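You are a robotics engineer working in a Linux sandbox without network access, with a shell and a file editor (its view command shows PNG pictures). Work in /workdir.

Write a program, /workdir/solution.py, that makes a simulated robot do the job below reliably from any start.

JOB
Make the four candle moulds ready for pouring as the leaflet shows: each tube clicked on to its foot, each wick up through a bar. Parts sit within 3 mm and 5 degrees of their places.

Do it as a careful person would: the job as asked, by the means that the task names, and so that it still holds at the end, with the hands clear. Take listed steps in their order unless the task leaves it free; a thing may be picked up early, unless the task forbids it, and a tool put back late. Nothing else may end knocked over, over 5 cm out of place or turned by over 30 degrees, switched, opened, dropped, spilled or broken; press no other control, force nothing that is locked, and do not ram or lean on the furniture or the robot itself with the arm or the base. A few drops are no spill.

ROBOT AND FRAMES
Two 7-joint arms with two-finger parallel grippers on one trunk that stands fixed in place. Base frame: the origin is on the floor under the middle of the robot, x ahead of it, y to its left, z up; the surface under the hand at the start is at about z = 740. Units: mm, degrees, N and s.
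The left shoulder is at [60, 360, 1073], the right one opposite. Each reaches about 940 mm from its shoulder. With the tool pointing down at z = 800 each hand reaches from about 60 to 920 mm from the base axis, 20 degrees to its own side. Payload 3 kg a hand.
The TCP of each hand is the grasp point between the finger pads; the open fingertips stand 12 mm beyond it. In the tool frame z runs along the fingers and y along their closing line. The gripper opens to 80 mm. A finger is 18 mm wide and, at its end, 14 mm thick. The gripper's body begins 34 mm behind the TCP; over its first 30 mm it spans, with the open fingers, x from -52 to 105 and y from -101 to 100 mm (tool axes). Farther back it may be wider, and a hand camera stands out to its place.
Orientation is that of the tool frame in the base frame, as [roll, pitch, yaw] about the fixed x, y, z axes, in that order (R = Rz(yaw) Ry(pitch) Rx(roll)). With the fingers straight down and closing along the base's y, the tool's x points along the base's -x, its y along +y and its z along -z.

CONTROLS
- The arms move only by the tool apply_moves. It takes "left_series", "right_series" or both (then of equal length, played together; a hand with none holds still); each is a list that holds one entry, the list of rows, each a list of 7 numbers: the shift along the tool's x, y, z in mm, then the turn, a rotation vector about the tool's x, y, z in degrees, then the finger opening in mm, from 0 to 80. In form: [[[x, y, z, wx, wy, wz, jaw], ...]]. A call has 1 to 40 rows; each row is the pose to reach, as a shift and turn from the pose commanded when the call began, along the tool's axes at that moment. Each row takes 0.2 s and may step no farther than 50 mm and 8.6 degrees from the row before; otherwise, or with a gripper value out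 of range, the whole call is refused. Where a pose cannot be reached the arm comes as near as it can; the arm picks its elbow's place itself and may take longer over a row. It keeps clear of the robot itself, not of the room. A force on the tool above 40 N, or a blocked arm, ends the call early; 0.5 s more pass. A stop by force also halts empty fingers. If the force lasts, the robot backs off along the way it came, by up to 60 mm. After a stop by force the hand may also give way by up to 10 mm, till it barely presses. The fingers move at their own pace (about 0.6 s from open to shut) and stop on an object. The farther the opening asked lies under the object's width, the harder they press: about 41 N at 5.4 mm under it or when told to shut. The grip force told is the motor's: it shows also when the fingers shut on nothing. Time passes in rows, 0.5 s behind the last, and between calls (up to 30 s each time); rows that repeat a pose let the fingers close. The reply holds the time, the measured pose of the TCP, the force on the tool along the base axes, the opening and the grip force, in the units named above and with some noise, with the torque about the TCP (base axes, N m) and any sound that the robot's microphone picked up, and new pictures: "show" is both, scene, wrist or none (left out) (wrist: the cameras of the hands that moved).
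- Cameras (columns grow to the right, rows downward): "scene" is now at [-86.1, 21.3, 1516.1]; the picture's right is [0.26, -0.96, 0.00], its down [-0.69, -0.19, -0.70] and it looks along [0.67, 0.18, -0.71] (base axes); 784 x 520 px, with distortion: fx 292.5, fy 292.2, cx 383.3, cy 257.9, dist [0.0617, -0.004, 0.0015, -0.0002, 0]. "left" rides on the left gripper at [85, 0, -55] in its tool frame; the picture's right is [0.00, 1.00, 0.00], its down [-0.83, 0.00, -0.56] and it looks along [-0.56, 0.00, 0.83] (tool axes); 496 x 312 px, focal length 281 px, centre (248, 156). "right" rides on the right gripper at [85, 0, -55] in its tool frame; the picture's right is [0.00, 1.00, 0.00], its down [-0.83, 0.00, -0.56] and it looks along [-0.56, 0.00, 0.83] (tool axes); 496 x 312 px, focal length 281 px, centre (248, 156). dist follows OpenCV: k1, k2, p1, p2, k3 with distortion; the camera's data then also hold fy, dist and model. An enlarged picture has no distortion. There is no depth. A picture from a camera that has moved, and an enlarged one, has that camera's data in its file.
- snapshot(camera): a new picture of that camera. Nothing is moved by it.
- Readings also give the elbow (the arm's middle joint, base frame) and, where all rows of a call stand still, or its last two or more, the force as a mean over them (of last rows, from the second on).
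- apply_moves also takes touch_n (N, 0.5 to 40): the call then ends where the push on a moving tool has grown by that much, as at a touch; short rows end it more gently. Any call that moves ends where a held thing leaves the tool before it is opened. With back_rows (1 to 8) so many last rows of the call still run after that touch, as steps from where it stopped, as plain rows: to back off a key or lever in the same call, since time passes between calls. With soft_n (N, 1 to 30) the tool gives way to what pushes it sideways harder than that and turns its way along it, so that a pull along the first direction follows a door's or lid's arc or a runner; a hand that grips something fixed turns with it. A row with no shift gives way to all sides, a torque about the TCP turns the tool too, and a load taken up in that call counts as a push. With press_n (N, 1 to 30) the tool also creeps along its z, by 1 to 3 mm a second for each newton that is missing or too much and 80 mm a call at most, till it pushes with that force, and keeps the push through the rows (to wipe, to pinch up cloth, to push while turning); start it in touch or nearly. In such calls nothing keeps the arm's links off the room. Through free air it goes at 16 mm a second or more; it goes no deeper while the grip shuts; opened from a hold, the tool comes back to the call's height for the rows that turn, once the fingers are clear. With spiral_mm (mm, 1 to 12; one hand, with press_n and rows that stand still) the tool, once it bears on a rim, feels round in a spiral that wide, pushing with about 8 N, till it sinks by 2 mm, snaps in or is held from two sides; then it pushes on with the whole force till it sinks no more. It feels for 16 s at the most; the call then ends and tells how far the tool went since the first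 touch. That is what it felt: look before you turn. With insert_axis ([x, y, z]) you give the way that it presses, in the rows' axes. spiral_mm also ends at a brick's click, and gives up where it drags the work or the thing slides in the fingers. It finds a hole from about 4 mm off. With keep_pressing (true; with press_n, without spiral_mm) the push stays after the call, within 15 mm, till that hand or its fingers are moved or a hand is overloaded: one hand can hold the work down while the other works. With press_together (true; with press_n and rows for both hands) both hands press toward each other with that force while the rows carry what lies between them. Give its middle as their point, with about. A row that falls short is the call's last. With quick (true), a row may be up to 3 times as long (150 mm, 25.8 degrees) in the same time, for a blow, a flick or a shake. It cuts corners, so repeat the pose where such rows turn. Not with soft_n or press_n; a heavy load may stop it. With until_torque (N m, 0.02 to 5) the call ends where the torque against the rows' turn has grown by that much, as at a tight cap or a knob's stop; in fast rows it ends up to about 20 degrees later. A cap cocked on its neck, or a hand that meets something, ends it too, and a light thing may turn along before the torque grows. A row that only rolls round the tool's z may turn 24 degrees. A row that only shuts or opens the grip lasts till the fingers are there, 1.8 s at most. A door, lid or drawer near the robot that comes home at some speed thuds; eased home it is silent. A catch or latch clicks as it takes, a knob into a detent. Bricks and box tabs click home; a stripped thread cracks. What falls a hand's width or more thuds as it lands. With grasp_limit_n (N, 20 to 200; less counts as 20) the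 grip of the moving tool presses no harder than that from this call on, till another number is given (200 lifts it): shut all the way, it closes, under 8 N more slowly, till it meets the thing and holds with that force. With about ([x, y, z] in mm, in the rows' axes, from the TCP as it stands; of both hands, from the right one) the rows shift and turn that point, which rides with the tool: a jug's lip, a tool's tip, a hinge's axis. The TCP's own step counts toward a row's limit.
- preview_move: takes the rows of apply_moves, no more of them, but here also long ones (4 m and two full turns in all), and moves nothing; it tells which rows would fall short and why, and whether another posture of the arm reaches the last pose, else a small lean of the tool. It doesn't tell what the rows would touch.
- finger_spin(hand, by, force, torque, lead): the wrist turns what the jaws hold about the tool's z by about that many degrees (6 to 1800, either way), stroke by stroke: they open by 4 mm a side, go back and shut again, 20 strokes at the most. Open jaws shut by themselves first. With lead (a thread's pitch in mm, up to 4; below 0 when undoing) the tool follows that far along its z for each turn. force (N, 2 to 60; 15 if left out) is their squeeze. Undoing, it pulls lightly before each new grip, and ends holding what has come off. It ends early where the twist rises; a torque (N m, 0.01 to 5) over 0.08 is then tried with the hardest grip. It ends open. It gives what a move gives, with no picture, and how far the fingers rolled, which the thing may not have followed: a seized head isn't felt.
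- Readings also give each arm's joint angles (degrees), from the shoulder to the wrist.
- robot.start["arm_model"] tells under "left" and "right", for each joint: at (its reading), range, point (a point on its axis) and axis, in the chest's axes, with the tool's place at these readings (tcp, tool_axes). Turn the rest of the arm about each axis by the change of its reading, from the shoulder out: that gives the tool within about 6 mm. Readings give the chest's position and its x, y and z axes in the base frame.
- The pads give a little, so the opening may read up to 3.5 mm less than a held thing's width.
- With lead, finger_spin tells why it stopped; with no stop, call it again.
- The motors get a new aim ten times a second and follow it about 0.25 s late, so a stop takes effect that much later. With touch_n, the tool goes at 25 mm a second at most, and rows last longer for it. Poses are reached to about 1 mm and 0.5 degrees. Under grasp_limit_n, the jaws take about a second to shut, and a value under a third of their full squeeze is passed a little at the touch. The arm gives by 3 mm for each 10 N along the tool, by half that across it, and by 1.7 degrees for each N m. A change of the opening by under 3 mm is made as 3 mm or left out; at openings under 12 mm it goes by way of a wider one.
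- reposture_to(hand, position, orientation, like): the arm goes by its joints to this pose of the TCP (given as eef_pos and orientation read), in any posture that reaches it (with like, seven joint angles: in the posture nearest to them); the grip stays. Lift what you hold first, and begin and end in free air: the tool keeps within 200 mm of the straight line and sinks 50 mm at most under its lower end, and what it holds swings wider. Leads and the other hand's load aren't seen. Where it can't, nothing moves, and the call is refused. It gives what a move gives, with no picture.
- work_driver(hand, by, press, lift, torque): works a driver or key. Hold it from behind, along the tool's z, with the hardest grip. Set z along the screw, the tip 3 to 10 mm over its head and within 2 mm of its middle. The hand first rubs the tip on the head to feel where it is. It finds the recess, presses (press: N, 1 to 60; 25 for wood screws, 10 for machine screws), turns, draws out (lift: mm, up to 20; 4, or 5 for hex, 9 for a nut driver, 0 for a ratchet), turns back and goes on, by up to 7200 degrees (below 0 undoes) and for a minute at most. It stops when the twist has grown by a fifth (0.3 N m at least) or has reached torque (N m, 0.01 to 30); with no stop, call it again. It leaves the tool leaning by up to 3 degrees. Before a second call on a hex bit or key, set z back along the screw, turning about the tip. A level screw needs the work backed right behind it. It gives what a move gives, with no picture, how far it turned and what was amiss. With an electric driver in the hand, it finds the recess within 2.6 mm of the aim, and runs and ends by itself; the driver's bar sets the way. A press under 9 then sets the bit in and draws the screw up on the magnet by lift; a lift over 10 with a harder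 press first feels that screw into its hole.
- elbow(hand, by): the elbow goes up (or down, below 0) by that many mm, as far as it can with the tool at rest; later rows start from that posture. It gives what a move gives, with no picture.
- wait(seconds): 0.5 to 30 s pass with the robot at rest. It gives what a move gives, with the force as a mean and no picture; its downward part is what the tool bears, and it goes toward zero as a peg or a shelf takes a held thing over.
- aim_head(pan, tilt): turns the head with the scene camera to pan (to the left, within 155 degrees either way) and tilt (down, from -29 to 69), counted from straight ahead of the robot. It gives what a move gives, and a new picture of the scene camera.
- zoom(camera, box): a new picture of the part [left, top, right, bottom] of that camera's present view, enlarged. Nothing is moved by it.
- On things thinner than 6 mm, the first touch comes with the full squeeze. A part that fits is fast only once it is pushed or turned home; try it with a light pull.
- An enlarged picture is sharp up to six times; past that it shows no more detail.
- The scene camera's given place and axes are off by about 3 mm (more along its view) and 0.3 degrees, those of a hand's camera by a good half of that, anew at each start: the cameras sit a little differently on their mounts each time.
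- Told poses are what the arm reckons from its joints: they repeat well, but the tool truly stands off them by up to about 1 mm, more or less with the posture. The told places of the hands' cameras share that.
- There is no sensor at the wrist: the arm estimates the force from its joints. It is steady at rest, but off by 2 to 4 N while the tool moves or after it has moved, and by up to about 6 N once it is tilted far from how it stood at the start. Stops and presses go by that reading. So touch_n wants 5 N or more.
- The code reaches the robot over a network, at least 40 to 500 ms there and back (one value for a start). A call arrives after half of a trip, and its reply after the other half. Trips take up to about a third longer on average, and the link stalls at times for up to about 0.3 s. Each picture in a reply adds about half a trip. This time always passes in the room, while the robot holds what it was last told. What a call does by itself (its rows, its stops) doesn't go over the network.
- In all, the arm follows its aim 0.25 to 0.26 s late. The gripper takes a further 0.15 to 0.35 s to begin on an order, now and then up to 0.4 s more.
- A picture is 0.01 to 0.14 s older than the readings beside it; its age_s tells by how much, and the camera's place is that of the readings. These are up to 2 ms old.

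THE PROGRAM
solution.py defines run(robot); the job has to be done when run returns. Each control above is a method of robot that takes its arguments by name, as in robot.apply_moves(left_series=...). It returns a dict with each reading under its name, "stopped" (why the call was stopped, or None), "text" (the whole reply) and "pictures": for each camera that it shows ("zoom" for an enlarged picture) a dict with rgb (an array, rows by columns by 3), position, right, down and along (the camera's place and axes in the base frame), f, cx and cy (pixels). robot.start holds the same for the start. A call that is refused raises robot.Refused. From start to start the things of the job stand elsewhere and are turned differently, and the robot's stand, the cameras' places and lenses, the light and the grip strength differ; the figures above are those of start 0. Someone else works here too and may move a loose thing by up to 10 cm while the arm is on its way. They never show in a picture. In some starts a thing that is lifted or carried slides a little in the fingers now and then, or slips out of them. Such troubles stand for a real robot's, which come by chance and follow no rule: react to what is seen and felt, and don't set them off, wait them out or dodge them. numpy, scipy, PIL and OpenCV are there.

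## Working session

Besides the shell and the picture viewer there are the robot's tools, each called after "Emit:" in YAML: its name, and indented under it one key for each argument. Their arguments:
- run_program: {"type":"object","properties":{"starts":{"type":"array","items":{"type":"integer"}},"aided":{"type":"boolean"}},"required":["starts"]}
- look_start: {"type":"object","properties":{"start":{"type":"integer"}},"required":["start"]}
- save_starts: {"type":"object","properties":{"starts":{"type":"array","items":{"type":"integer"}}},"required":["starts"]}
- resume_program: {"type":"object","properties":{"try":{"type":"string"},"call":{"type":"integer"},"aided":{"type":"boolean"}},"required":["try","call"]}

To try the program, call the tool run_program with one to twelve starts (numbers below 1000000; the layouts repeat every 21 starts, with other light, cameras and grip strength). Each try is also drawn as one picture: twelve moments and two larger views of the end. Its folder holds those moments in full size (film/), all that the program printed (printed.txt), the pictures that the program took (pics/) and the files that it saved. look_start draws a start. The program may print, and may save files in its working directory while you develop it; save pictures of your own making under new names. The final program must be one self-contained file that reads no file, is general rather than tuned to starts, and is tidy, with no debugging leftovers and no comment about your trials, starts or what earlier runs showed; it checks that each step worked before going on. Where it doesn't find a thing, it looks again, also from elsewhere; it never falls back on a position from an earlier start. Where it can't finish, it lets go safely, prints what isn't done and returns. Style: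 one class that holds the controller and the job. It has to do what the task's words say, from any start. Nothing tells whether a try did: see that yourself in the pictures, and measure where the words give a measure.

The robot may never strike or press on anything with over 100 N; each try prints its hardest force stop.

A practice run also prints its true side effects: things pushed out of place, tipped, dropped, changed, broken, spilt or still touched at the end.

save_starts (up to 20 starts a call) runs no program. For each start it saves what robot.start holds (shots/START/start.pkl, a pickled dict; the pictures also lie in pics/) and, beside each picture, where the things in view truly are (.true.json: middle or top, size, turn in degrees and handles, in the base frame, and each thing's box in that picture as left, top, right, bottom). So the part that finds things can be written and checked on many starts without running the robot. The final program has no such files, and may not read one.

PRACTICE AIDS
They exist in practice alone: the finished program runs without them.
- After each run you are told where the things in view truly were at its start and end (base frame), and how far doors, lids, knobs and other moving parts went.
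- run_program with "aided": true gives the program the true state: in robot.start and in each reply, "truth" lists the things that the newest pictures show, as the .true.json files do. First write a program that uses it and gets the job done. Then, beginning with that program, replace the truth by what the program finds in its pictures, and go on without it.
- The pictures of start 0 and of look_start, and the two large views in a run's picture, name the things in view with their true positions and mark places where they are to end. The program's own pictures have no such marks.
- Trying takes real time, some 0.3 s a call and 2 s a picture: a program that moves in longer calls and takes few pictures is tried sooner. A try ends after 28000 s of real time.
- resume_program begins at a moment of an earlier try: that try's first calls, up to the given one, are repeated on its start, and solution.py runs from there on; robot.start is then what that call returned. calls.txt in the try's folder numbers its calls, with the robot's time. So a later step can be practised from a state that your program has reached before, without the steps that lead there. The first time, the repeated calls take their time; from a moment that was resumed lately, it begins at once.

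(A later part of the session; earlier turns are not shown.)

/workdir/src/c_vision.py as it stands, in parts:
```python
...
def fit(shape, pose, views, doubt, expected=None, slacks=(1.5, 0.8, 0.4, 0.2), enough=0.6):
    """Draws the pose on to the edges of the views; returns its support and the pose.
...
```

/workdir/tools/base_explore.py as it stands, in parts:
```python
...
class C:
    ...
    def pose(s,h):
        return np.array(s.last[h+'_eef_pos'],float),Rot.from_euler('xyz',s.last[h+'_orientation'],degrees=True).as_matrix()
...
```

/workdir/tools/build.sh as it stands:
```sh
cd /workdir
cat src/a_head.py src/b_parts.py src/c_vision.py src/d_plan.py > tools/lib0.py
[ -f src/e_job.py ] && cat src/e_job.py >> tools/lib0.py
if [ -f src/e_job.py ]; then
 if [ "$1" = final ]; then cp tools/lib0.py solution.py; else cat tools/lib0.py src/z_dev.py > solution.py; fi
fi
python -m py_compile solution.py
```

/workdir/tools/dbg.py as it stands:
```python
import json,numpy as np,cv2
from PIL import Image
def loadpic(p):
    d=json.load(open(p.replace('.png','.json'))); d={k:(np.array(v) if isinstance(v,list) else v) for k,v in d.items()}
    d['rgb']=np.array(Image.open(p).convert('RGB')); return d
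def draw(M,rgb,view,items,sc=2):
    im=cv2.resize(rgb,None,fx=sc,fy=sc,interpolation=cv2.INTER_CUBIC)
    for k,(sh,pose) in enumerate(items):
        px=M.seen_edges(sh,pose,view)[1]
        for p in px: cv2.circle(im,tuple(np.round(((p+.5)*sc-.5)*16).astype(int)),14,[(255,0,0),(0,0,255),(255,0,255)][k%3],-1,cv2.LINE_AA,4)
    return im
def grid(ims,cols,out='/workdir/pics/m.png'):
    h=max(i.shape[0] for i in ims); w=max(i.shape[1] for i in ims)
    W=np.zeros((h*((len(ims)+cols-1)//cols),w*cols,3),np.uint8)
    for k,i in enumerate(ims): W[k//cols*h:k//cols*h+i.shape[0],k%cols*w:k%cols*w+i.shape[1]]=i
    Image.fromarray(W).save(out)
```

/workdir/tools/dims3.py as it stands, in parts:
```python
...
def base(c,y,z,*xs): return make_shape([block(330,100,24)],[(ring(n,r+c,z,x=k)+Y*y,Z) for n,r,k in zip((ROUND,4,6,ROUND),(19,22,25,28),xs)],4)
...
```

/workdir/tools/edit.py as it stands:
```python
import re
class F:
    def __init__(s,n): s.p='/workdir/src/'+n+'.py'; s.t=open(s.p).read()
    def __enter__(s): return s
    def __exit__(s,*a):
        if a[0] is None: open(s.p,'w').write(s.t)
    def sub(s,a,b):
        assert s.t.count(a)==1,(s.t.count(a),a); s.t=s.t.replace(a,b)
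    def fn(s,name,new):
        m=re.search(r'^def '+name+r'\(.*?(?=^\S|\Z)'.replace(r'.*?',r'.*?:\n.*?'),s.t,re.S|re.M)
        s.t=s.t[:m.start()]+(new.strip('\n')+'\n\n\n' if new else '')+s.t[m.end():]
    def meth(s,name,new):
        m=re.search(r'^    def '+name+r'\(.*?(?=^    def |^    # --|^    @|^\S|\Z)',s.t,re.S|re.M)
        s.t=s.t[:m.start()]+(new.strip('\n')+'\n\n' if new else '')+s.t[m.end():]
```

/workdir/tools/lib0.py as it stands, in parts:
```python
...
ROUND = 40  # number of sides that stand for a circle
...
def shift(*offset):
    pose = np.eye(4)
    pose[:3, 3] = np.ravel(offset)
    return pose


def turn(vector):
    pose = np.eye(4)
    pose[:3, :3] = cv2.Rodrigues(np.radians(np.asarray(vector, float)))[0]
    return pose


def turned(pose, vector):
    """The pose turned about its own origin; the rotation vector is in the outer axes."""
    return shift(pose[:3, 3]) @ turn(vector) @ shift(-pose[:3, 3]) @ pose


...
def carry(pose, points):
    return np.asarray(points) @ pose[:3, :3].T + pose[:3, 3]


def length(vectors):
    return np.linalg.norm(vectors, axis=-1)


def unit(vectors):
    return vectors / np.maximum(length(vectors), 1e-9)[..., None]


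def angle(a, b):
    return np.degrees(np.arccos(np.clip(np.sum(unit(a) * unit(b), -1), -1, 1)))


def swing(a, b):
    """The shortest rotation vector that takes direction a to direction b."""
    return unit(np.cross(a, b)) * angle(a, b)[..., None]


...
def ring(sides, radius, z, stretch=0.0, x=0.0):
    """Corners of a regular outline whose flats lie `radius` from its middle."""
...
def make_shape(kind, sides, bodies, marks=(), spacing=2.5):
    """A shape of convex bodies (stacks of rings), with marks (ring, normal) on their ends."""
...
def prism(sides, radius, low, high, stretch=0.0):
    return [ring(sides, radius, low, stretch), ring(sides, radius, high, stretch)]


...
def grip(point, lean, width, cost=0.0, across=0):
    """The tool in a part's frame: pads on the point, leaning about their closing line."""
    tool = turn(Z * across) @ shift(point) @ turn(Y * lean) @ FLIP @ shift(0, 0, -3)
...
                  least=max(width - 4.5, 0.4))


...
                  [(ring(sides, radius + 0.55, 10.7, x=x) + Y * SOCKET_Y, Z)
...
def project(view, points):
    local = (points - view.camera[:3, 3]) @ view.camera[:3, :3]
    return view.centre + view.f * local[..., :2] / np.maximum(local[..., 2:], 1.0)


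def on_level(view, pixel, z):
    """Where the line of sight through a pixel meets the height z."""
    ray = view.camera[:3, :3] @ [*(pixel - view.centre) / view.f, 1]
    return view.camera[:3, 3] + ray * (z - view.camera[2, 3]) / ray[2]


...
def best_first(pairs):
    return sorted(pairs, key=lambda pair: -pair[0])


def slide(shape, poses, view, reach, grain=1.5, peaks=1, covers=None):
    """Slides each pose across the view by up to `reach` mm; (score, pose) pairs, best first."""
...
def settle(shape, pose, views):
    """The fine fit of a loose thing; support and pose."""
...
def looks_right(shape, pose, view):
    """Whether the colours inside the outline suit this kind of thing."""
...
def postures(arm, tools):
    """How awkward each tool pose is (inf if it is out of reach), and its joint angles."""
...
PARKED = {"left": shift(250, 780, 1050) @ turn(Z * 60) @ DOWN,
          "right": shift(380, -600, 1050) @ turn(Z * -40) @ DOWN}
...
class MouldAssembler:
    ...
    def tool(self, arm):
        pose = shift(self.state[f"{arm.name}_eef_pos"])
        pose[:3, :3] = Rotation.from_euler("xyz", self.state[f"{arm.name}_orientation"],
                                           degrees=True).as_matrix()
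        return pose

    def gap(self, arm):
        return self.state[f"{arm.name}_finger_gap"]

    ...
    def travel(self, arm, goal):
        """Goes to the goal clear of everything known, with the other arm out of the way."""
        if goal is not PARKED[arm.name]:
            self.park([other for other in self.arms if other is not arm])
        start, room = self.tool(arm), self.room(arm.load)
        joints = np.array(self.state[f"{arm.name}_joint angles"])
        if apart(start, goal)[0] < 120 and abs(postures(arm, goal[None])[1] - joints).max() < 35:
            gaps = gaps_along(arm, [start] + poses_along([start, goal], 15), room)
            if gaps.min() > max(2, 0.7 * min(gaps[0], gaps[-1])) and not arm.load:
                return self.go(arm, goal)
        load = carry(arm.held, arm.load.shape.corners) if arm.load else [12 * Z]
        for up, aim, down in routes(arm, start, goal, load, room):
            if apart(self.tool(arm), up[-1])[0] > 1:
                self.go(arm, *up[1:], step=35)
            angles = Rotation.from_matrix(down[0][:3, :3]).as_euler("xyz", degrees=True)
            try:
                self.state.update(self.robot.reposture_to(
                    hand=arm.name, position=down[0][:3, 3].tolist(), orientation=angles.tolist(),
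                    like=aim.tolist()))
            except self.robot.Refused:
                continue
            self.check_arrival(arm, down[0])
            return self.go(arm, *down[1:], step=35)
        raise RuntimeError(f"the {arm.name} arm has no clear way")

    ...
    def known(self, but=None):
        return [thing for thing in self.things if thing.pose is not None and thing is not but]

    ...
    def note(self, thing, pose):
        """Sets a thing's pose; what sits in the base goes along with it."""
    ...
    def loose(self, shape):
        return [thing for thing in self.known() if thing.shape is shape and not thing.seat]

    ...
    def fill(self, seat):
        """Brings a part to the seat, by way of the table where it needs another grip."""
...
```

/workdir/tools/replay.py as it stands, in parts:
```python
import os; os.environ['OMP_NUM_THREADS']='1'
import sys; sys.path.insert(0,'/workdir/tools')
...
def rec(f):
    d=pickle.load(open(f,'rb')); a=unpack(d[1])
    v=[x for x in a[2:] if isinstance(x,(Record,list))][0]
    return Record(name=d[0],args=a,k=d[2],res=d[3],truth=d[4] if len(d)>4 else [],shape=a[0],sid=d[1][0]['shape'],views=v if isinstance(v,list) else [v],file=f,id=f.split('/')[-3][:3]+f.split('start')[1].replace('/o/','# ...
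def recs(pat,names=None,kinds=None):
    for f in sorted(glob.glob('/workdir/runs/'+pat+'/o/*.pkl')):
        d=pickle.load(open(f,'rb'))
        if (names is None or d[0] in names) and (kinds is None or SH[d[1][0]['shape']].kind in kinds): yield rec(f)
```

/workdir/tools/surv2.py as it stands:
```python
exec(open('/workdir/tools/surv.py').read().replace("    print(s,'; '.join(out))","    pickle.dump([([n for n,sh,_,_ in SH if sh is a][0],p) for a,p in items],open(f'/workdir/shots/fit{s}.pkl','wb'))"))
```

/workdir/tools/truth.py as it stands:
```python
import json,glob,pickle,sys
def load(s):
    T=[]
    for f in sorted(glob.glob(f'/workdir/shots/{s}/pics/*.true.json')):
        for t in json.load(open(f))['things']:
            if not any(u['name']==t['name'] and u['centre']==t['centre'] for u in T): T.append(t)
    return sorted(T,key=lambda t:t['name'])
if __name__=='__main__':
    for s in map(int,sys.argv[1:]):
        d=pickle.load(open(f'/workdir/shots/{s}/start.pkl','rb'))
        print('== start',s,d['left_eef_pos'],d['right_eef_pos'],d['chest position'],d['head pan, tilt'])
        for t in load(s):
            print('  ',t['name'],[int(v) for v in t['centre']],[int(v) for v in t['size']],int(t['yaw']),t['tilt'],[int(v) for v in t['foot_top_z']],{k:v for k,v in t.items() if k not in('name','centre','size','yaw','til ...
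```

```bash
cd /workdir; cat > /tmp/t.py <<'EOF'
import sys; sys.path.insert(0,'/workdir/tools')
from replay import *
def tb(sides,ro,ri,h):
    return make_shape('tube',sides,[prism(sides,ro,-h/2,h/2)],[(ring(sides,ri,s*h/2),s*Z) for s in(1,-1)])
A=list(recs('013*',('identify','settle'),('tube',)))
for sid,sides,r0,h in ((4,40,27,62),(6,4,21,82),(7,40,18,96)):
    R=[r for r in A if r.sid==sid and r.res[0]>.6]
    for wall in (2.25,2.4,2.55):
      o=[]
      for d in (.2,.35,.5):
        sh=tb(sides,r0+d,r0+d-wall,h); e=[]
        for r in R:
            P=r.res[1]; z=min((740+h/2,748+h/2),key=lambda z:abs(z-P[2,3]))
            s,p=fit(sh,P,r.views[-1:],(4,4,4,.01,.01,5),slacks=(.8,.4,.2,.2)); e.append((s,p[2,3]-z))
        o.append(np.mean(e,0))
      print(h,len(R),wall,*o)
print('feet',np.mean([r.res[1][2,3]-min((753.5,761.5),key=lambda z:abs(z-r.res[1][2,3])) for r in recs('013*',('identify','settle'),('foot',))]))
R=[r for r in recs('013*',('identify','in_hand','settle'),('wick',))][::2]
def wk(rt=10,th=2,c0=3,c1=2.3,ch=8,rr=1.6,tip=2,tr=.8):
    s=make_shape("wick", ROUND, [prism(ROUND, rt, -55, -55+th), [ring(ROUND, c0, -55+th), ring(ROUND, c1, -55+ch)], prism(ROUND, rr, -55+ch, 55-tip) + [ring(ROUND, tr, 55)]], spacing=1.5); return s
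for k in ({},dict(rt=10.1),dict(rt=10.2),dict(th=1.5),dict(th=1),dict(th=2.5),dict(rr=1.5),dict(rr=1.7),dict(c0=3.3),dict(c1=2.6),dict(ch=7),dict(ch=9),dict(tip=3),dict(tr=.5)):
    sh=wk(**k); e={}
    for r in R:
        P=r.args[2]@r.res[1] if r.name=='in_hand' else r.res[1]
        t=min((t['centre'] for t in r.truth if 'tabbed' in t['name']),key=lambda c:length(c-P[:3,3]))
        s,p=fit(sh,P,r.views[-1:],(4,4,4,.01,.01,5),slacks=(.8,.4,.2,.2),enough=.1); e.setdefault(r.name,[]).append((s,p[2,3]-t[2]))
    print(k,{n:np.mean(v,0) for n,v in e.items()})
b=rec('/workdir/runs/013_start2/o/084.pkl'); w=[r for r in R if r.name=='in_hand'][1]
grid([draw(M,b.views[0].rgb,b.views[0],[(b.shape,b.res[1])],1.5),draw(M,w.views[0].rgb,w.views[0],[(w.shape,w.args[2]@w.res[1])],3)[250:720,450:1050]],2)
EOF
python /tmp/t.py
```

```text
62 6 2.25 [0.87 0.22] [ 0.88 -0.56] [ 0.89 -1.36]
62 6 2.4 [0.83 0.57] [ 0.85 -0.2 ] [ 0.87 -0.97]
62 6 2.55 [0.72 0.84] [0.75 0.09] [ 0.78 -0.67]
82 6 2.25 [0.83 0.34] [ 0.84 -0.54] [ 0.84 -1.37]
82 6 2.4 [0.8  0.67] [ 0.81 -0.24] [ 0.82 -1.07]
82 6 2.55 [0.72 0.91] [0.74 0.11] [ 0.75 -0.77]
96 8 2.25 [ 0.74 -0.41] [ 0.74 -1.01] [ 0.73 -1.64]
96 8 2.4 [ 0.75 -0.31] [ 0.75 -0.91] [ 0.73 -1.51]
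96 8 2.55 [ 0.75 -0.21] [ 0.75 -0.8 ] [ 0.73 -1.41]
feet -0.05612630607489726
{} {'identify': array([0.71, 0.43]), 'in_hand': array([0.74, 0.71])}
{'rt': 10.1} {'identify': array([ 0.7 , -0.04]), 'in_hand': array([ 0.74, -0.54])}
{'rt': 10.2} {'identify': array([ 0.68, -0.79]), 'in_hand': array([ 0.73, -1.79])}
{'th': 1.5} {'identify': array([0.72, 0.08]), 'in_hand': array([0.76, 1.15])}
{'th': 1} {'identify': array([ 0.73, -0.17]), 'in_hand': array([0.77, 1.96])}
{'th': 2.5} {'identify': array([0.72, 1.02]), 'in_hand': array([0.7 , 0.55])}
{'rr': 1.5} {'identify': array([0.7 , 0.62]), 'in_hand': array([0.73, 0.91])}
{'rr': 1.7} {'identify': array([ 0.7, -0.1]), 'in_hand': array([0.72, 0.43])}
{'c0': 3.3} {'identify': array([ 0.69, -0.37]), 'in_hand': array([0.7 , 0.23])}
{'c1': 2.6} {'identify': array([0.7 , 0.12]), 'in_hand': array([0.75, 0.62])}
{'ch': 7} {'identify': array([0.71, 0.23]), 'in_hand': array([0.71, 0.73])}
{'ch': 9} {'identify': array([0.7 , 0.59]), 'in_hand': array([0.71, 0.66])}
{'tip': 3} {'identify': array([0.71, 0.39]), 'in_hand': array([0.74, 0.71])}
{'tr': 0.5} {'identify': array([0.71, 0.48]), 'in_hand': array([0.74, 0.71])}
```

View /workdir/pics/m.png

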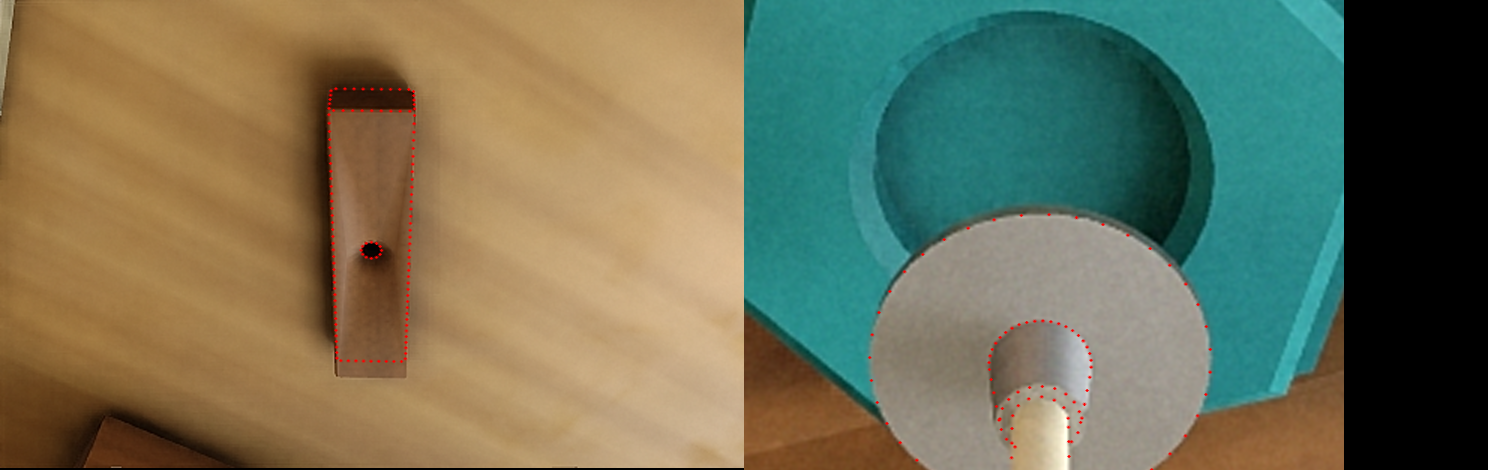

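```bash
cd /workdir && python - <<'EOF'
import sys; sys.path.insert(0,'/workdir/tools')
from edit import F
with F('b_parts') as f:
    f.sub("radius - 2.45, s * top","radius - 2.22, s * top")
    f.sub("radius - 0.5, height","radius - 0.78, height")
    f.sub("[ring(ROUND, 3, -53), ring(ROUND, 2.3, -47)]","[ring(ROUND, 3.05, -53.6), ring(ROUND, 2.5, -47.5)]")
    f.sub("prism(ROUND, 1.6, -47, 53)","prism(ROUND, 1.6, -47.5, 53)")
    f.sub("prism(ROUND, 10, -55, -53)","prism(ROUND, 10.1, -55, -53.6)")
    f.sub("    shape.edges = shape.edges[shape.edges[:, 2] > -53.5]\n","")
    f.sub("((18, 0), (9, 0.4))","((18, 0), (9, 0.4), (1, 1.2))")
with F('c_vision') as f:
    f.fn('identify','''
def identify(shape, pose, view, table):
    """Finds a loose thing in a close view, given its rough pose; support and pose."""
    up = pose[:3, 2]
    flat = turned(pose, swing(up, Z * np.sign(up[2]))) if abs(up[2]) > 0.6 else pose
    stances = [pose] + [turned(flat, twist)
                        for twist in [*ring(6, 11, 0), *np.outer((0, -16, -8, 8, 16), Z)]]
    if shape.kind == "bar":
        stances += [flat @ turn(X * a) for a in (-40, -25, 25, 40, 90)]
    floors = [table, table + 8, max(bottom(shape, pose), table + 11)]
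    best = 0.0, pose
    for reach in (30, 6):
        pixel = project(view, best[1][:3, 3])
        guesses = [shift(on_level(view, pixel, floor + stance[2, 3] - bottom(shape, stance))
                         - stance[:3, 3]) @ stance for stance in stances for floor in floors]
        fits = [fit(shape, start, [view], (6, 6, 6, 10, 10, 10), slacks=slacks)
                for _, start in slide(shape, guesses, view, reach, 1.2)[:4]
                for slacks in ((2.5, 1.5, 0.8, 0.4), (1, 0.7, 0.4))]
        best = best_first([best] + [(score, found) for score, found in fits
                                    if bottom(shape, found) > table - 3
                                    and looks_right(shape, found, view)])[0]
    return settle(shape, best[1], [view]) if best[0] else best
''')
with F('a_head') as f:
    f.sub("def prism(",'''def bottom(shape, pose):
    return carry(pose, shape.corners)[:, 2].min()


def prism(''')
with F('b_parts') as f:
    f.sub("-carry(pose, shape.corners)[:, 2].min()","-bottom(shape, pose)")
EOF
bash tools/build.sh
cat > tools/mock.py <<'EOF'
import os; os.environ['OMP_NUM_THREADS']='1'
import sys; sys.path.insert(0,'/workdir/tools')
import pickle,time
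import lib0 as M
from lib0 import *
from truth import load
for n in ('identify','settle','in_hand','track','fit'): setattr(M,n,lambda s,p,*a,**k:(.9,p))
M.support=lambda *a,**k:.9
class Rob:
    Refused=KeyError
    def reposture_to(s,hand,position,orientation,like): return {hand+'_eef_pos':position,hand+'_orientation':orientation,hand+'_joint angles':like,'stopped':None}
class Mock(MouldAssembler):
    def play(s,arm,poses,**o):
        st,q=postures(arm,np.array(poses)); p=poses[-1]
        if not np.isfinite(st).all(): s.out.append('!reach(%s)'%sys._getframe(3).f_code.co_name)
        s.state.update(s.robot.reposture_to(arm.name,p[:3,3],Rotation.from_matrix(p[:3,:3]).as_euler('xyz',degrees=True),q[-1]))
        s.state[arm.name+'_finger_gap']=arm.opening or s.mv.grip.width-.6; s.state['text']='heard: snap'
    def lower(s,arm,goal,force): s.play(arm,[goal@inv(arm.held)]); return 0
    def close_up(s,*a): return Record(fingers=[])
    def plan(s,*a,**k): s.mv=super().plan(*a,**k); return s.mv
    def pick(s,t,m):
        s.out.append('%s%.0f/%.0f'%(m.arm.name[0] if m.seat else m.arm.name[0].upper(),angle(m.pick[:3,2],-Z),angle(m.place[:3,2],-Z))+('(%.0f)'%m.cost if m.cost>3 else '')+('w%.0f'%m.grip.width if abs(m.grip.width-t.shape.grips[0].width)>1 else '')); return super().pick(t,m)
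def scene(s):
    r=Rob(); r.start=pickle.load(open(f'/workdir/shots/{s}/start.pkl','rb')); j=Mock(r); j.out=[]
    def put(name,pose):
        n=name.split(); k=n[-1]
        sh=BASE if k=='base' else LEAFLET if k=='leaf' else BOARD if k=='board' else [x.shape for x in j.seats if x.shape.kind==k and (k in('wick','bar') or 'the '+n[0][:2] in x.name)][0]
        c=[t for t in j.things if t.shape is sh and t.pose is None]
        if c: c[0].pose=pose
    f=f'/workdir/shots/fit{s}.pkl'; F=pickle.load(open(f,'rb')) if os.path.exists(f) else []
    for t in load(s):
        P=shift(t['centre'])@turn(Z*t['yaw'])@turn(Y*90*(t['tilt']>80))
        if 3<t['tilt']<80:
            P=P@turn(X*t['tilt']) if 'bar' in t['name'] and t['tilt']>13 else P@turn(Y*t['tilt']) if 'bar' in t['name'] else turned(P,np.cross(Z,unit(P[:3,3]-(730,470,P[2,3])))*t['tilt'])
        put(t['name'],P)
    for n,p in F:
        if n=='leaf': put(n,p)
        if n=='wiT': put('wide tube',shift(*p[:2,3],779))
    b=j.base.pose; put('leaf',shift(max(715,b[0,3])+130+90,b[1,3]-20,740)@turn(Z*3)@LEAFLET.rests[0][0])
    put('wide tube',shift(*j.things[5].pose[:2,3]+(25,-85),779))
    for t in j.known(): t.pose=shift(Z*max(0,740-bottom(t.shape,t.pose)))@t.pose
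    for t in j.things:
        if t.pose is None: t.pose=shift(500,-400,740)@t.shape.rests[0][0]
    return j
if __name__=='__main__':
  for s in map(int,sys.argv[1:]):
    t0=time.time(); j=scene(s); o=[]
    for seat in j.seats:
        j.out=[]
        try: j.fill(seat)
        except RuntimeError as e:
            j.out.append('FAIL:'+str(e)); t=[a.load for a in j.arms if a.load] or [min(j.loose(seat.shape),key=lambda t:length((t.pose-j.base.pose@seat.pose)[:3,3]))]; t=t[0]; t.seat=seat; j.note(t,j.base.pose@seat.pose)
            for a in j.arms: a.load=None; a.opening=80; j.play(a,[PARKED[a.name]])
        x=','.join(j.out)
        if len(x)>6: o.append(seat.name[0].upper()+seat.name.split()[3][:2]+':'+x)
    print(s,' '.join(o),'%.0fs'%(time.time()-t0),flush=True)
EOF
cat > tools/mk <<'EOF'
#!/bin/bash
echo $@ | tr ' ' '\n' | xargs -P2 -n1 python /workdir/tools/mock.py 2>&1 | sort -n
EOF
chmod +x tools/mk; tools/mk 2 18 13 9
```

```text
  rest 0
  rest 0
  rest 0
  rest 0
  rest 0
  rest 0
  rest 0
  rest 0
  rest 0
  rest 0
  rest 0
  rest 0
  rest 0
  rest 0
  rest 0
  rest 0
  rest 0
  rest 0
  rest 0
  rest 0
  rest 0
  rest 0
  rest 0
  rest 0
  rest 0
  rest 0
  rest 0
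  rest 0
  rest 0
  rest 0
  rest 0
  rest 0
  rest 0
  rest 0
  rest 0
  rest 0
  rest 0
  rest 0
  rest 0
  rest 0
  rest 0
  rest 0
  rest 0
  rest 0
  rest 0
  rest 0
  rest 0
  rest 0
  rest 0
  rest 0
  rest 0
  rest 0
  rest 0
  rest 0
  rest 0
  rest 0
  rest 0
  rest 0
  rest 0
  rest 0
  rest 0
  rest 0
  rest 0
  rest 0
  rest 0
  rest 0
  rest 0
2 The:FAIL:no grip reaches it Tsq:l30/30(5) Tsl:R20/20(4),l0/0 Bsq:R10/10(3),FAIL:no grip reaches it Bsl:R0/0,FAIL:no grip reaches it 36s
9 The:FAIL:no grip reaches it Tsq:r30/30(4) Tsl:R10/10(4),l10/10 25s
13 The:FAIL:no grip reaches it Tsq:r30/30(3) Bwi:R20/20(9)w74,FAIL:no grip reaches it Bhe:FAIL:no grip reaches it Bsl:R0/0,FAIL:no grip reaches it 39s
18 The:FAIL:no grip reaches it Tsq:l30/30(3) 21s
```

```bash
cd /workdir && ls && wc -l src/* tools/* && cat src/a_head.py src/b_parts.py
```

```text
__pycache__
pics
runs
shots
solution.py
src
start0
tools
   133 src/a_head.py
   130 src/b_parts.py
   400 src/c_vision.py
   179 src/d_plan.py
   462 src/e_job.py
    80 src/z_dev.py
    43 tools/base_explore.py
     7 tools/build.sh
    16 tools/dbg.py
    36 tools/dims.py
    29 tools/dims2.py
    34 tools/dims3.py
    21 tools/dims4.py
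    36 tools/dims5.py
    14 tools/edit.py
     4 tools/lg
  1304 tools/lib0.py
     2 tools/mk
    56 tools/mock.py
    11 tools/mont.py
    19 tools/mos.py
    34 tools/plantest.py
    25 tools/replay.py
    33 tools/surv.py
     1 tools/surv2.py
    13 tools/truth.py
  3122 total
"""Assembles the candle mould set: feet into the base, wicks into the feet, tubes, then bars.

Things are found by matching the edges of their shapes with the pictures. Each grip is
chosen for reach and clearance both where the part lies and where it has to go.
Poses are 4 x 4 matrices; lengths are in mm, angles in degrees, forces in N.
"""
from itertools import product
from types import SimpleNamespace as Record

import cv2
import numpy as np
from numpy.linalg import inv
from scipy.spatial.transform import Rotation

X, Y, Z = np.eye(3)
ROUND = 40  # number of sides that stand for a circle


# ---------------------------------------------------------------------------- poses

def shift(*offset):
    pose = np.eye(4)
    pose[:3, 3] = np.ravel(offset)
    return pose


def turn(vector):
    pose = np.eye(4)
    pose[:3, :3] = cv2.Rodrigues(np.radians(np.asarray(vector, float)))[0]
    return pose


def turned(pose, vector):
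    """The pose turned about its own origin; the rotation vector is in the outer axes."""
    return shift(pose[:3, 3]) @ turn(vector) @ shift(-pose[:3, 3]) @ pose


def rotation_vector(pose):
    return Rotation.from_matrix(pose[..., :3, :3]).as_rotvec(degrees=True)


def carry(pose, points):
    return np.asarray(points) @ pose[:3, :3].T + pose[:3, 3]


def length(vectors):
    return np.linalg.norm(vectors, axis=-1)


def unit(vectors):
    return vectors / np.maximum(length(vectors), 1e-9)[..., None]


def angle(a, b):
    return np.degrees(np.arccos(np.clip(np.sum(unit(a) * unit(b), -1), -1, 1)))


def swing(a, b):
    """The shortest rotation vector that takes direction a to direction b."""
    return unit(np.cross(a, b)) * angle(a, b)[..., None]


def apart(a, b):
    """The distance and the angle between two poses."""
    return length(a[:3, 3] - b[:3, 3]), length(rotation_vector(a @ inv(b)))


# ---------------------------------------------------------------------------- shapes

def ring(sides, radius, z, stretch=0.0, x=0.0):
    """Corners of a regular outline whose flats lie `radius` from its middle."""
    angles = np.pi / 2 + (np.arange(sides) + 0.5) * 2 * np.pi / sides
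    reach = radius if sides == ROUND else radius / np.cos(np.pi / sides)
    along = reach * np.cos(angles)
    return np.column_stack([x + along + stretch * np.sign(along), reach * np.sin(angles),
                            np.full(sides, z)])


def edge_samples(a, b, face_a, face_b, spacing, smooth=False):
    """Rows of point, direction, the normals of the two faces, and 1 for a mere outline."""
    count = max(1, round(length(b - a) / spacing))
    return [[*(a + (b - a) * (i + 0.5) / count), *unit(b - a), *face_a, *face_b, smooth]
            for i in range(count)]


def make_shape(kind, sides, bodies, marks=(), spacing=2.5):
    """A shape of convex bodies (stacks of rings), with marks (ring, normal) on their ends."""
    edges, hulls, cloud = [], [], []
    for rings in map(np.array, bodies):
        levels = len(rings)
        ahead = np.roll(rings, -1, 1)
        walls = unit(np.cross(ahead[:-1] - rings[:-1], rings[1:] - rings[:-1]))
        faces = np.concatenate([[[-Z] * sides], walls, [[Z] * sides]])
        for j, i in product(range(levels), range(sides)):
            if i % max(1, int(0.6 * spacing / length(ahead[j, i] - rings[j, i]))) == 0:
                edges += edge_samples(rings[j, i], ahead[j, i], faces[j, i], faces[j + 1, i],
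                                      spacing)
            if j + 1 < levels:
                edges += edge_samples(rings[j, i], rings[j + 1, i], walls[j, i - 1],
                                      walls[j, i], spacing, sides == ROUND)
        planes = np.dstack([walls, np.sum(walls * rings[:-1], -1)]).reshape(-1, 4)
        hulls.append(np.vstack([planes, [*-Z, -rings[0, 0, 2]], [*Z, rings[-1, 0, 2]]]))
        cloud.append(surface_points(rings, hulls[-1]))
    for corners, normal in marks:
        for a, b in zip(corners, np.roll(corners, -1, 0)):
            edges += edge_samples(a, b, normal, normal, spacing)
    corners = np.vstack([np.reshape(rings, (-1, 3)) for rings in bodies])
    cloud = np.vstack([corners, np.array(edges)[:, :3], *cloud])
    cloud = cloud[np.unique(np.round(cloud / (4 + spacing / 2)), axis=0, return_index=True)[1]]
    return Record(kind=kind, sides=sides, edges=np.array(edges), hulls=hulls, cloud=cloud,
                  corners=corners, radius=length(corners).max(), odd_rests=[])


def surface_points(rings, hull):
    """Points of a grid through a convex body that lie just under its surface."""
    low, high = rings.min((0, 1)), rings.max((0, 1))
    grid = np.meshgrid(*(np.linspace(a, b, int((b - a) / 6) + 2) for a, b in zip(low, high)))
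    points = np.stack(grid, -1).reshape(-1, 3)
    depth = (hull[:, 3] - points @ hull[:, :3].T).min(1)
    return points[(depth > -0.01) & (depth < 3)]


def bottom(shape, pose):
    return carry(pose, shape.corners)[:, 2].min()


def prism(sides, radius, low, high, stretch=0.0):
    return [ring(sides, radius, low, stretch), ring(sides, radius, high, stretch)]


def block(long, wide, high):
    return prism(4, wide / 2, -high / 2, high / 2, (long - wide) / 2)


# ---------------------------------------------------------------------------- the set

# name: sides, half width of the foot, place of the socket along the base, height of the tube
MOULDS = {"wide": (ROUND, 28, 123, 62), "hexagon": (6, 25, 39, 72),
          "square": (4, 22, -43, 82), "slim": (ROUND, 19, -123, 96)}
SOCKET_Y = 5.0       # the row of sockets lies off the base's middle line
SOCKET_FLOOR = 4.0   # over the base's middle
SHOULDER = 17.5      # where the tube rests, over the foot's bottom
RECESS_FLOOR = 22.0  # where the wick's tab rests, over the foot's bottom
LEANS = range(-170, 181, 10)
FLIP = turn(X * 180)


def spins(sides):
    """The turns about z that leave an outline as it is."""
    return [turn(Z * a) for a in np.arange(0, 360, 15 if sides == ROUND else 360 / sides)]


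def rest(shape, tilt, period):
    """A way to lie on the level z = 0, and the turn after which that looks the same."""
    pose = turn(tilt)
    return shift(0, 0, -bottom(shape, pose)) @ pose, period


def grip(point, lean, width, cost=0.0, across=0):
    """The tool in a part's frame: pads on the point, leaning about their closing line."""
    tool = turn(Z * across) @ shift(point) @ turn(Y * lean) @ FLIP @ shift(0, 0, -3)
    return Record(tool=tool, width=width, opening=min(width + 12, 80), cost=cost,
                  least=max(width - 4.5, 0.4))


def pad_reach(lean):
    """How far a leaning pad reaches below its middle."""
    return 3 + 6 * (abs(np.sin(np.radians(lean))) + abs(np.cos(np.radians(lean))))


def foot_shape(sides, radius):
    shoulder = SHOULDER - 13.5
    spigot = prism(sides, radius - 3.2, shoulder, 11.6) + [ring(sides, radius - 4.8, 13.5)]
    shape = make_shape("foot", sides, [prism(sides, radius, -13.5, shoulder), spigot],
                       [(ring(ROUND, 12.1, 13.5), Z)])
    shape.twins = spins(sides)
    shape.rests = [rest(shape, X * 0, 360 / sides)]
    shape.odd_rests = [rest(shape, X * 180, 360 / sides), rest(shape, X * 90, 360),
                       rest(shape, X * 25, 360)]
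    shape.grips = [grip(Z * (pad_reach(a) - 3.8), a, 2 * radius) for a in LEANS if abs(a) <= 50]
    shape.grips += [grip(Z * -5, a, 2 * radius, 1.5) for a in LEANS if a % 20 == 0]
    return shape


def tube_shape(sides, radius, height):
    top = height / 2
    mouths = [(ring(sides, radius - 2.22, s * top), s * Z) for s in (1, -1)]
    shape = make_shape("tube", sides, [prism(sides, radius, -top, top)], mouths)
    shape.twins = spins(sides) + [FLIP @ spin for spin in spins(sides)]
    shape.rests = [rest(shape, X * 0, 360 / sides)]
    shape.odd_rests = [rest(shape, X * 90, 180)]
    shape.grips = [grip(Z * (top - depth), a, 2 * radius, cost)
                   for depth, cost in ((18, 0), (9, 0.4), (1, 1.2)) for a in LEANS if abs(a) <= 70]
    if sides == 6:
        shape.grips += [grip(Z * (top - 14), a, 2.31 * radius, 1, 30) for a in (-50, -40, 40, 50)]
    return shape


def wick_shape():
    collar = [ring(ROUND, 3.05, -53.6), ring(ROUND, 2.5, -47.5)]
    rod = prism(ROUND, 1.6, -47.5, 53) + [ring(ROUND, 0.8, 55)]
    shape = make_shape("wick", ROUND, [prism(ROUND, 10.1, -55, -53.6), collar, rod], spacing=1.5)
    shape.twins = spins(ROUND)
    shape.rests = [(shift(0, 0, 57), 9)]
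    shape.odd_rests = [rest(shape, X * 94.5, 360)]
    shape.grips = [grip(Z * 32, a, 3.2) for a in LEANS if abs(a) <= 50]
    shape.grips += [grip((6 * np.sign(a), 0, -15), a, 3.2, 1.5)
                    for a in LEANS if 50 <= abs(a) <= 70]
    return shape


def bar_shape():
    holes = [(ring(12, 2.4, s * 5), s * Z) for s in (1, -1)]
    shape = make_shape("bar", 4, [block(74, 18, 10)], holes, spacing=2)
    shape.twins = spins(2) + [FLIP @ spin for spin in spins(2)]
    shape.rests = [rest(shape, X * 0, 180)]
    shape.odd_rests = [rest(shape, X * 32, 360), rest(shape, X * 90, 180)]
    shape.grips = [grip((x, 0, pad_reach(a) - 3.2), a, 18, abs(x) / 40)
                   for x in (0, -14, 14, -27, 27) for a in LEANS if abs(a) <= 50]
    shape.grips += [grip(Z * (pad_reach(a) - 3.2), a, 74, 3, 90) for a in LEANS if abs(a) <= 60]
    return shape


def make_seats():
    """The parts' places on the base, in the order of the leaflet.

    entry: the height from which a part comes down; lead: the part of that way on which it is
    guided; push: the force that brings it home.
    """
    wick, bar, steps = wick_shape(), bar_shape(), []
    for name, (sides, radius, x, height) in MOULDS.items():
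        wick_top = RECESS_FLOOR + 110 - SHOULDER
        parts = ((foot_shape(sides, radius), 13.5, 8, 8, 7),
                 (wick, RECESS_FLOOR + 55, 5, 5, 6),
                 (tube_shape(sides, radius - 0.78, height), SHOULDER + height / 2, wick_top, 10, 28),
                 (bar, SHOULDER + height + 5, wick_top - height, wick_top - height, 6))
        steps.append([Record(name=f"{shape.kind} of the {name} mould", shape=shape, tries=0,
                             pose=shift(x, SOCKET_Y, SOCKET_FLOOR + z), entry=entry, lead=lead,
                             push=push) for shape, z, entry, lead, push in parts])
        steps[-1][3].wick = steps[-1][1]
    return [seat for step in zip(*steps) for seat in step]


def finger_edges():
    """Edges of the open fingers that their hand's camera sees, in the tool's axes."""
    lines = np.array([[(8.8, 49.6, -4), (8.8, 49.6, 7)], [(8.8, 54.5, -4), (8.8, 54.5, 7)],
                      [(8.8, 41, 9.58), (8.8, 53, 9.58)], [(7, 48.42, -5.8), (-7, 48.42, -5.8)],
                      [(-8.5, 41, -5.8), (-8.5, 47, -5.8)]])
    edges = [edge_samples(*line * (1, side, 1), X, X, 0.5) for line in lines for side in (1, -1)]
    return Record(kind="fingers", sides=4, hulls=[], edges=np.vstack(edges))


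FINGER_EDGES = finger_edges()
FINGER = make_shape("finger", 4, [block(20, 17, 46)])
BASE = make_shape("base", 4, [block(330, 100, 24)],
                  [(ring(sides, radius + 0.55, 10.7, x=x) + Y * SOCKET_Y, Z)
                   for sides, radius, x, _ in MOULDS.values()], spacing=4)
BASE.rests, BASE.twins = [rest(BASE, X * 0, 360)], spins(1)
BOARD = make_shape("board", 4, [block(290, 250, 8)], spacing=6)
BOARD.rests = [rest(BOARD, X * 0, 180)]
LEAFLET = make_shape("leaflet", 4, [block(300, 422, 3)], spacing=10)
LEAFLET.rests = [rest(LEAFLET, Y * -59, 80)]
```

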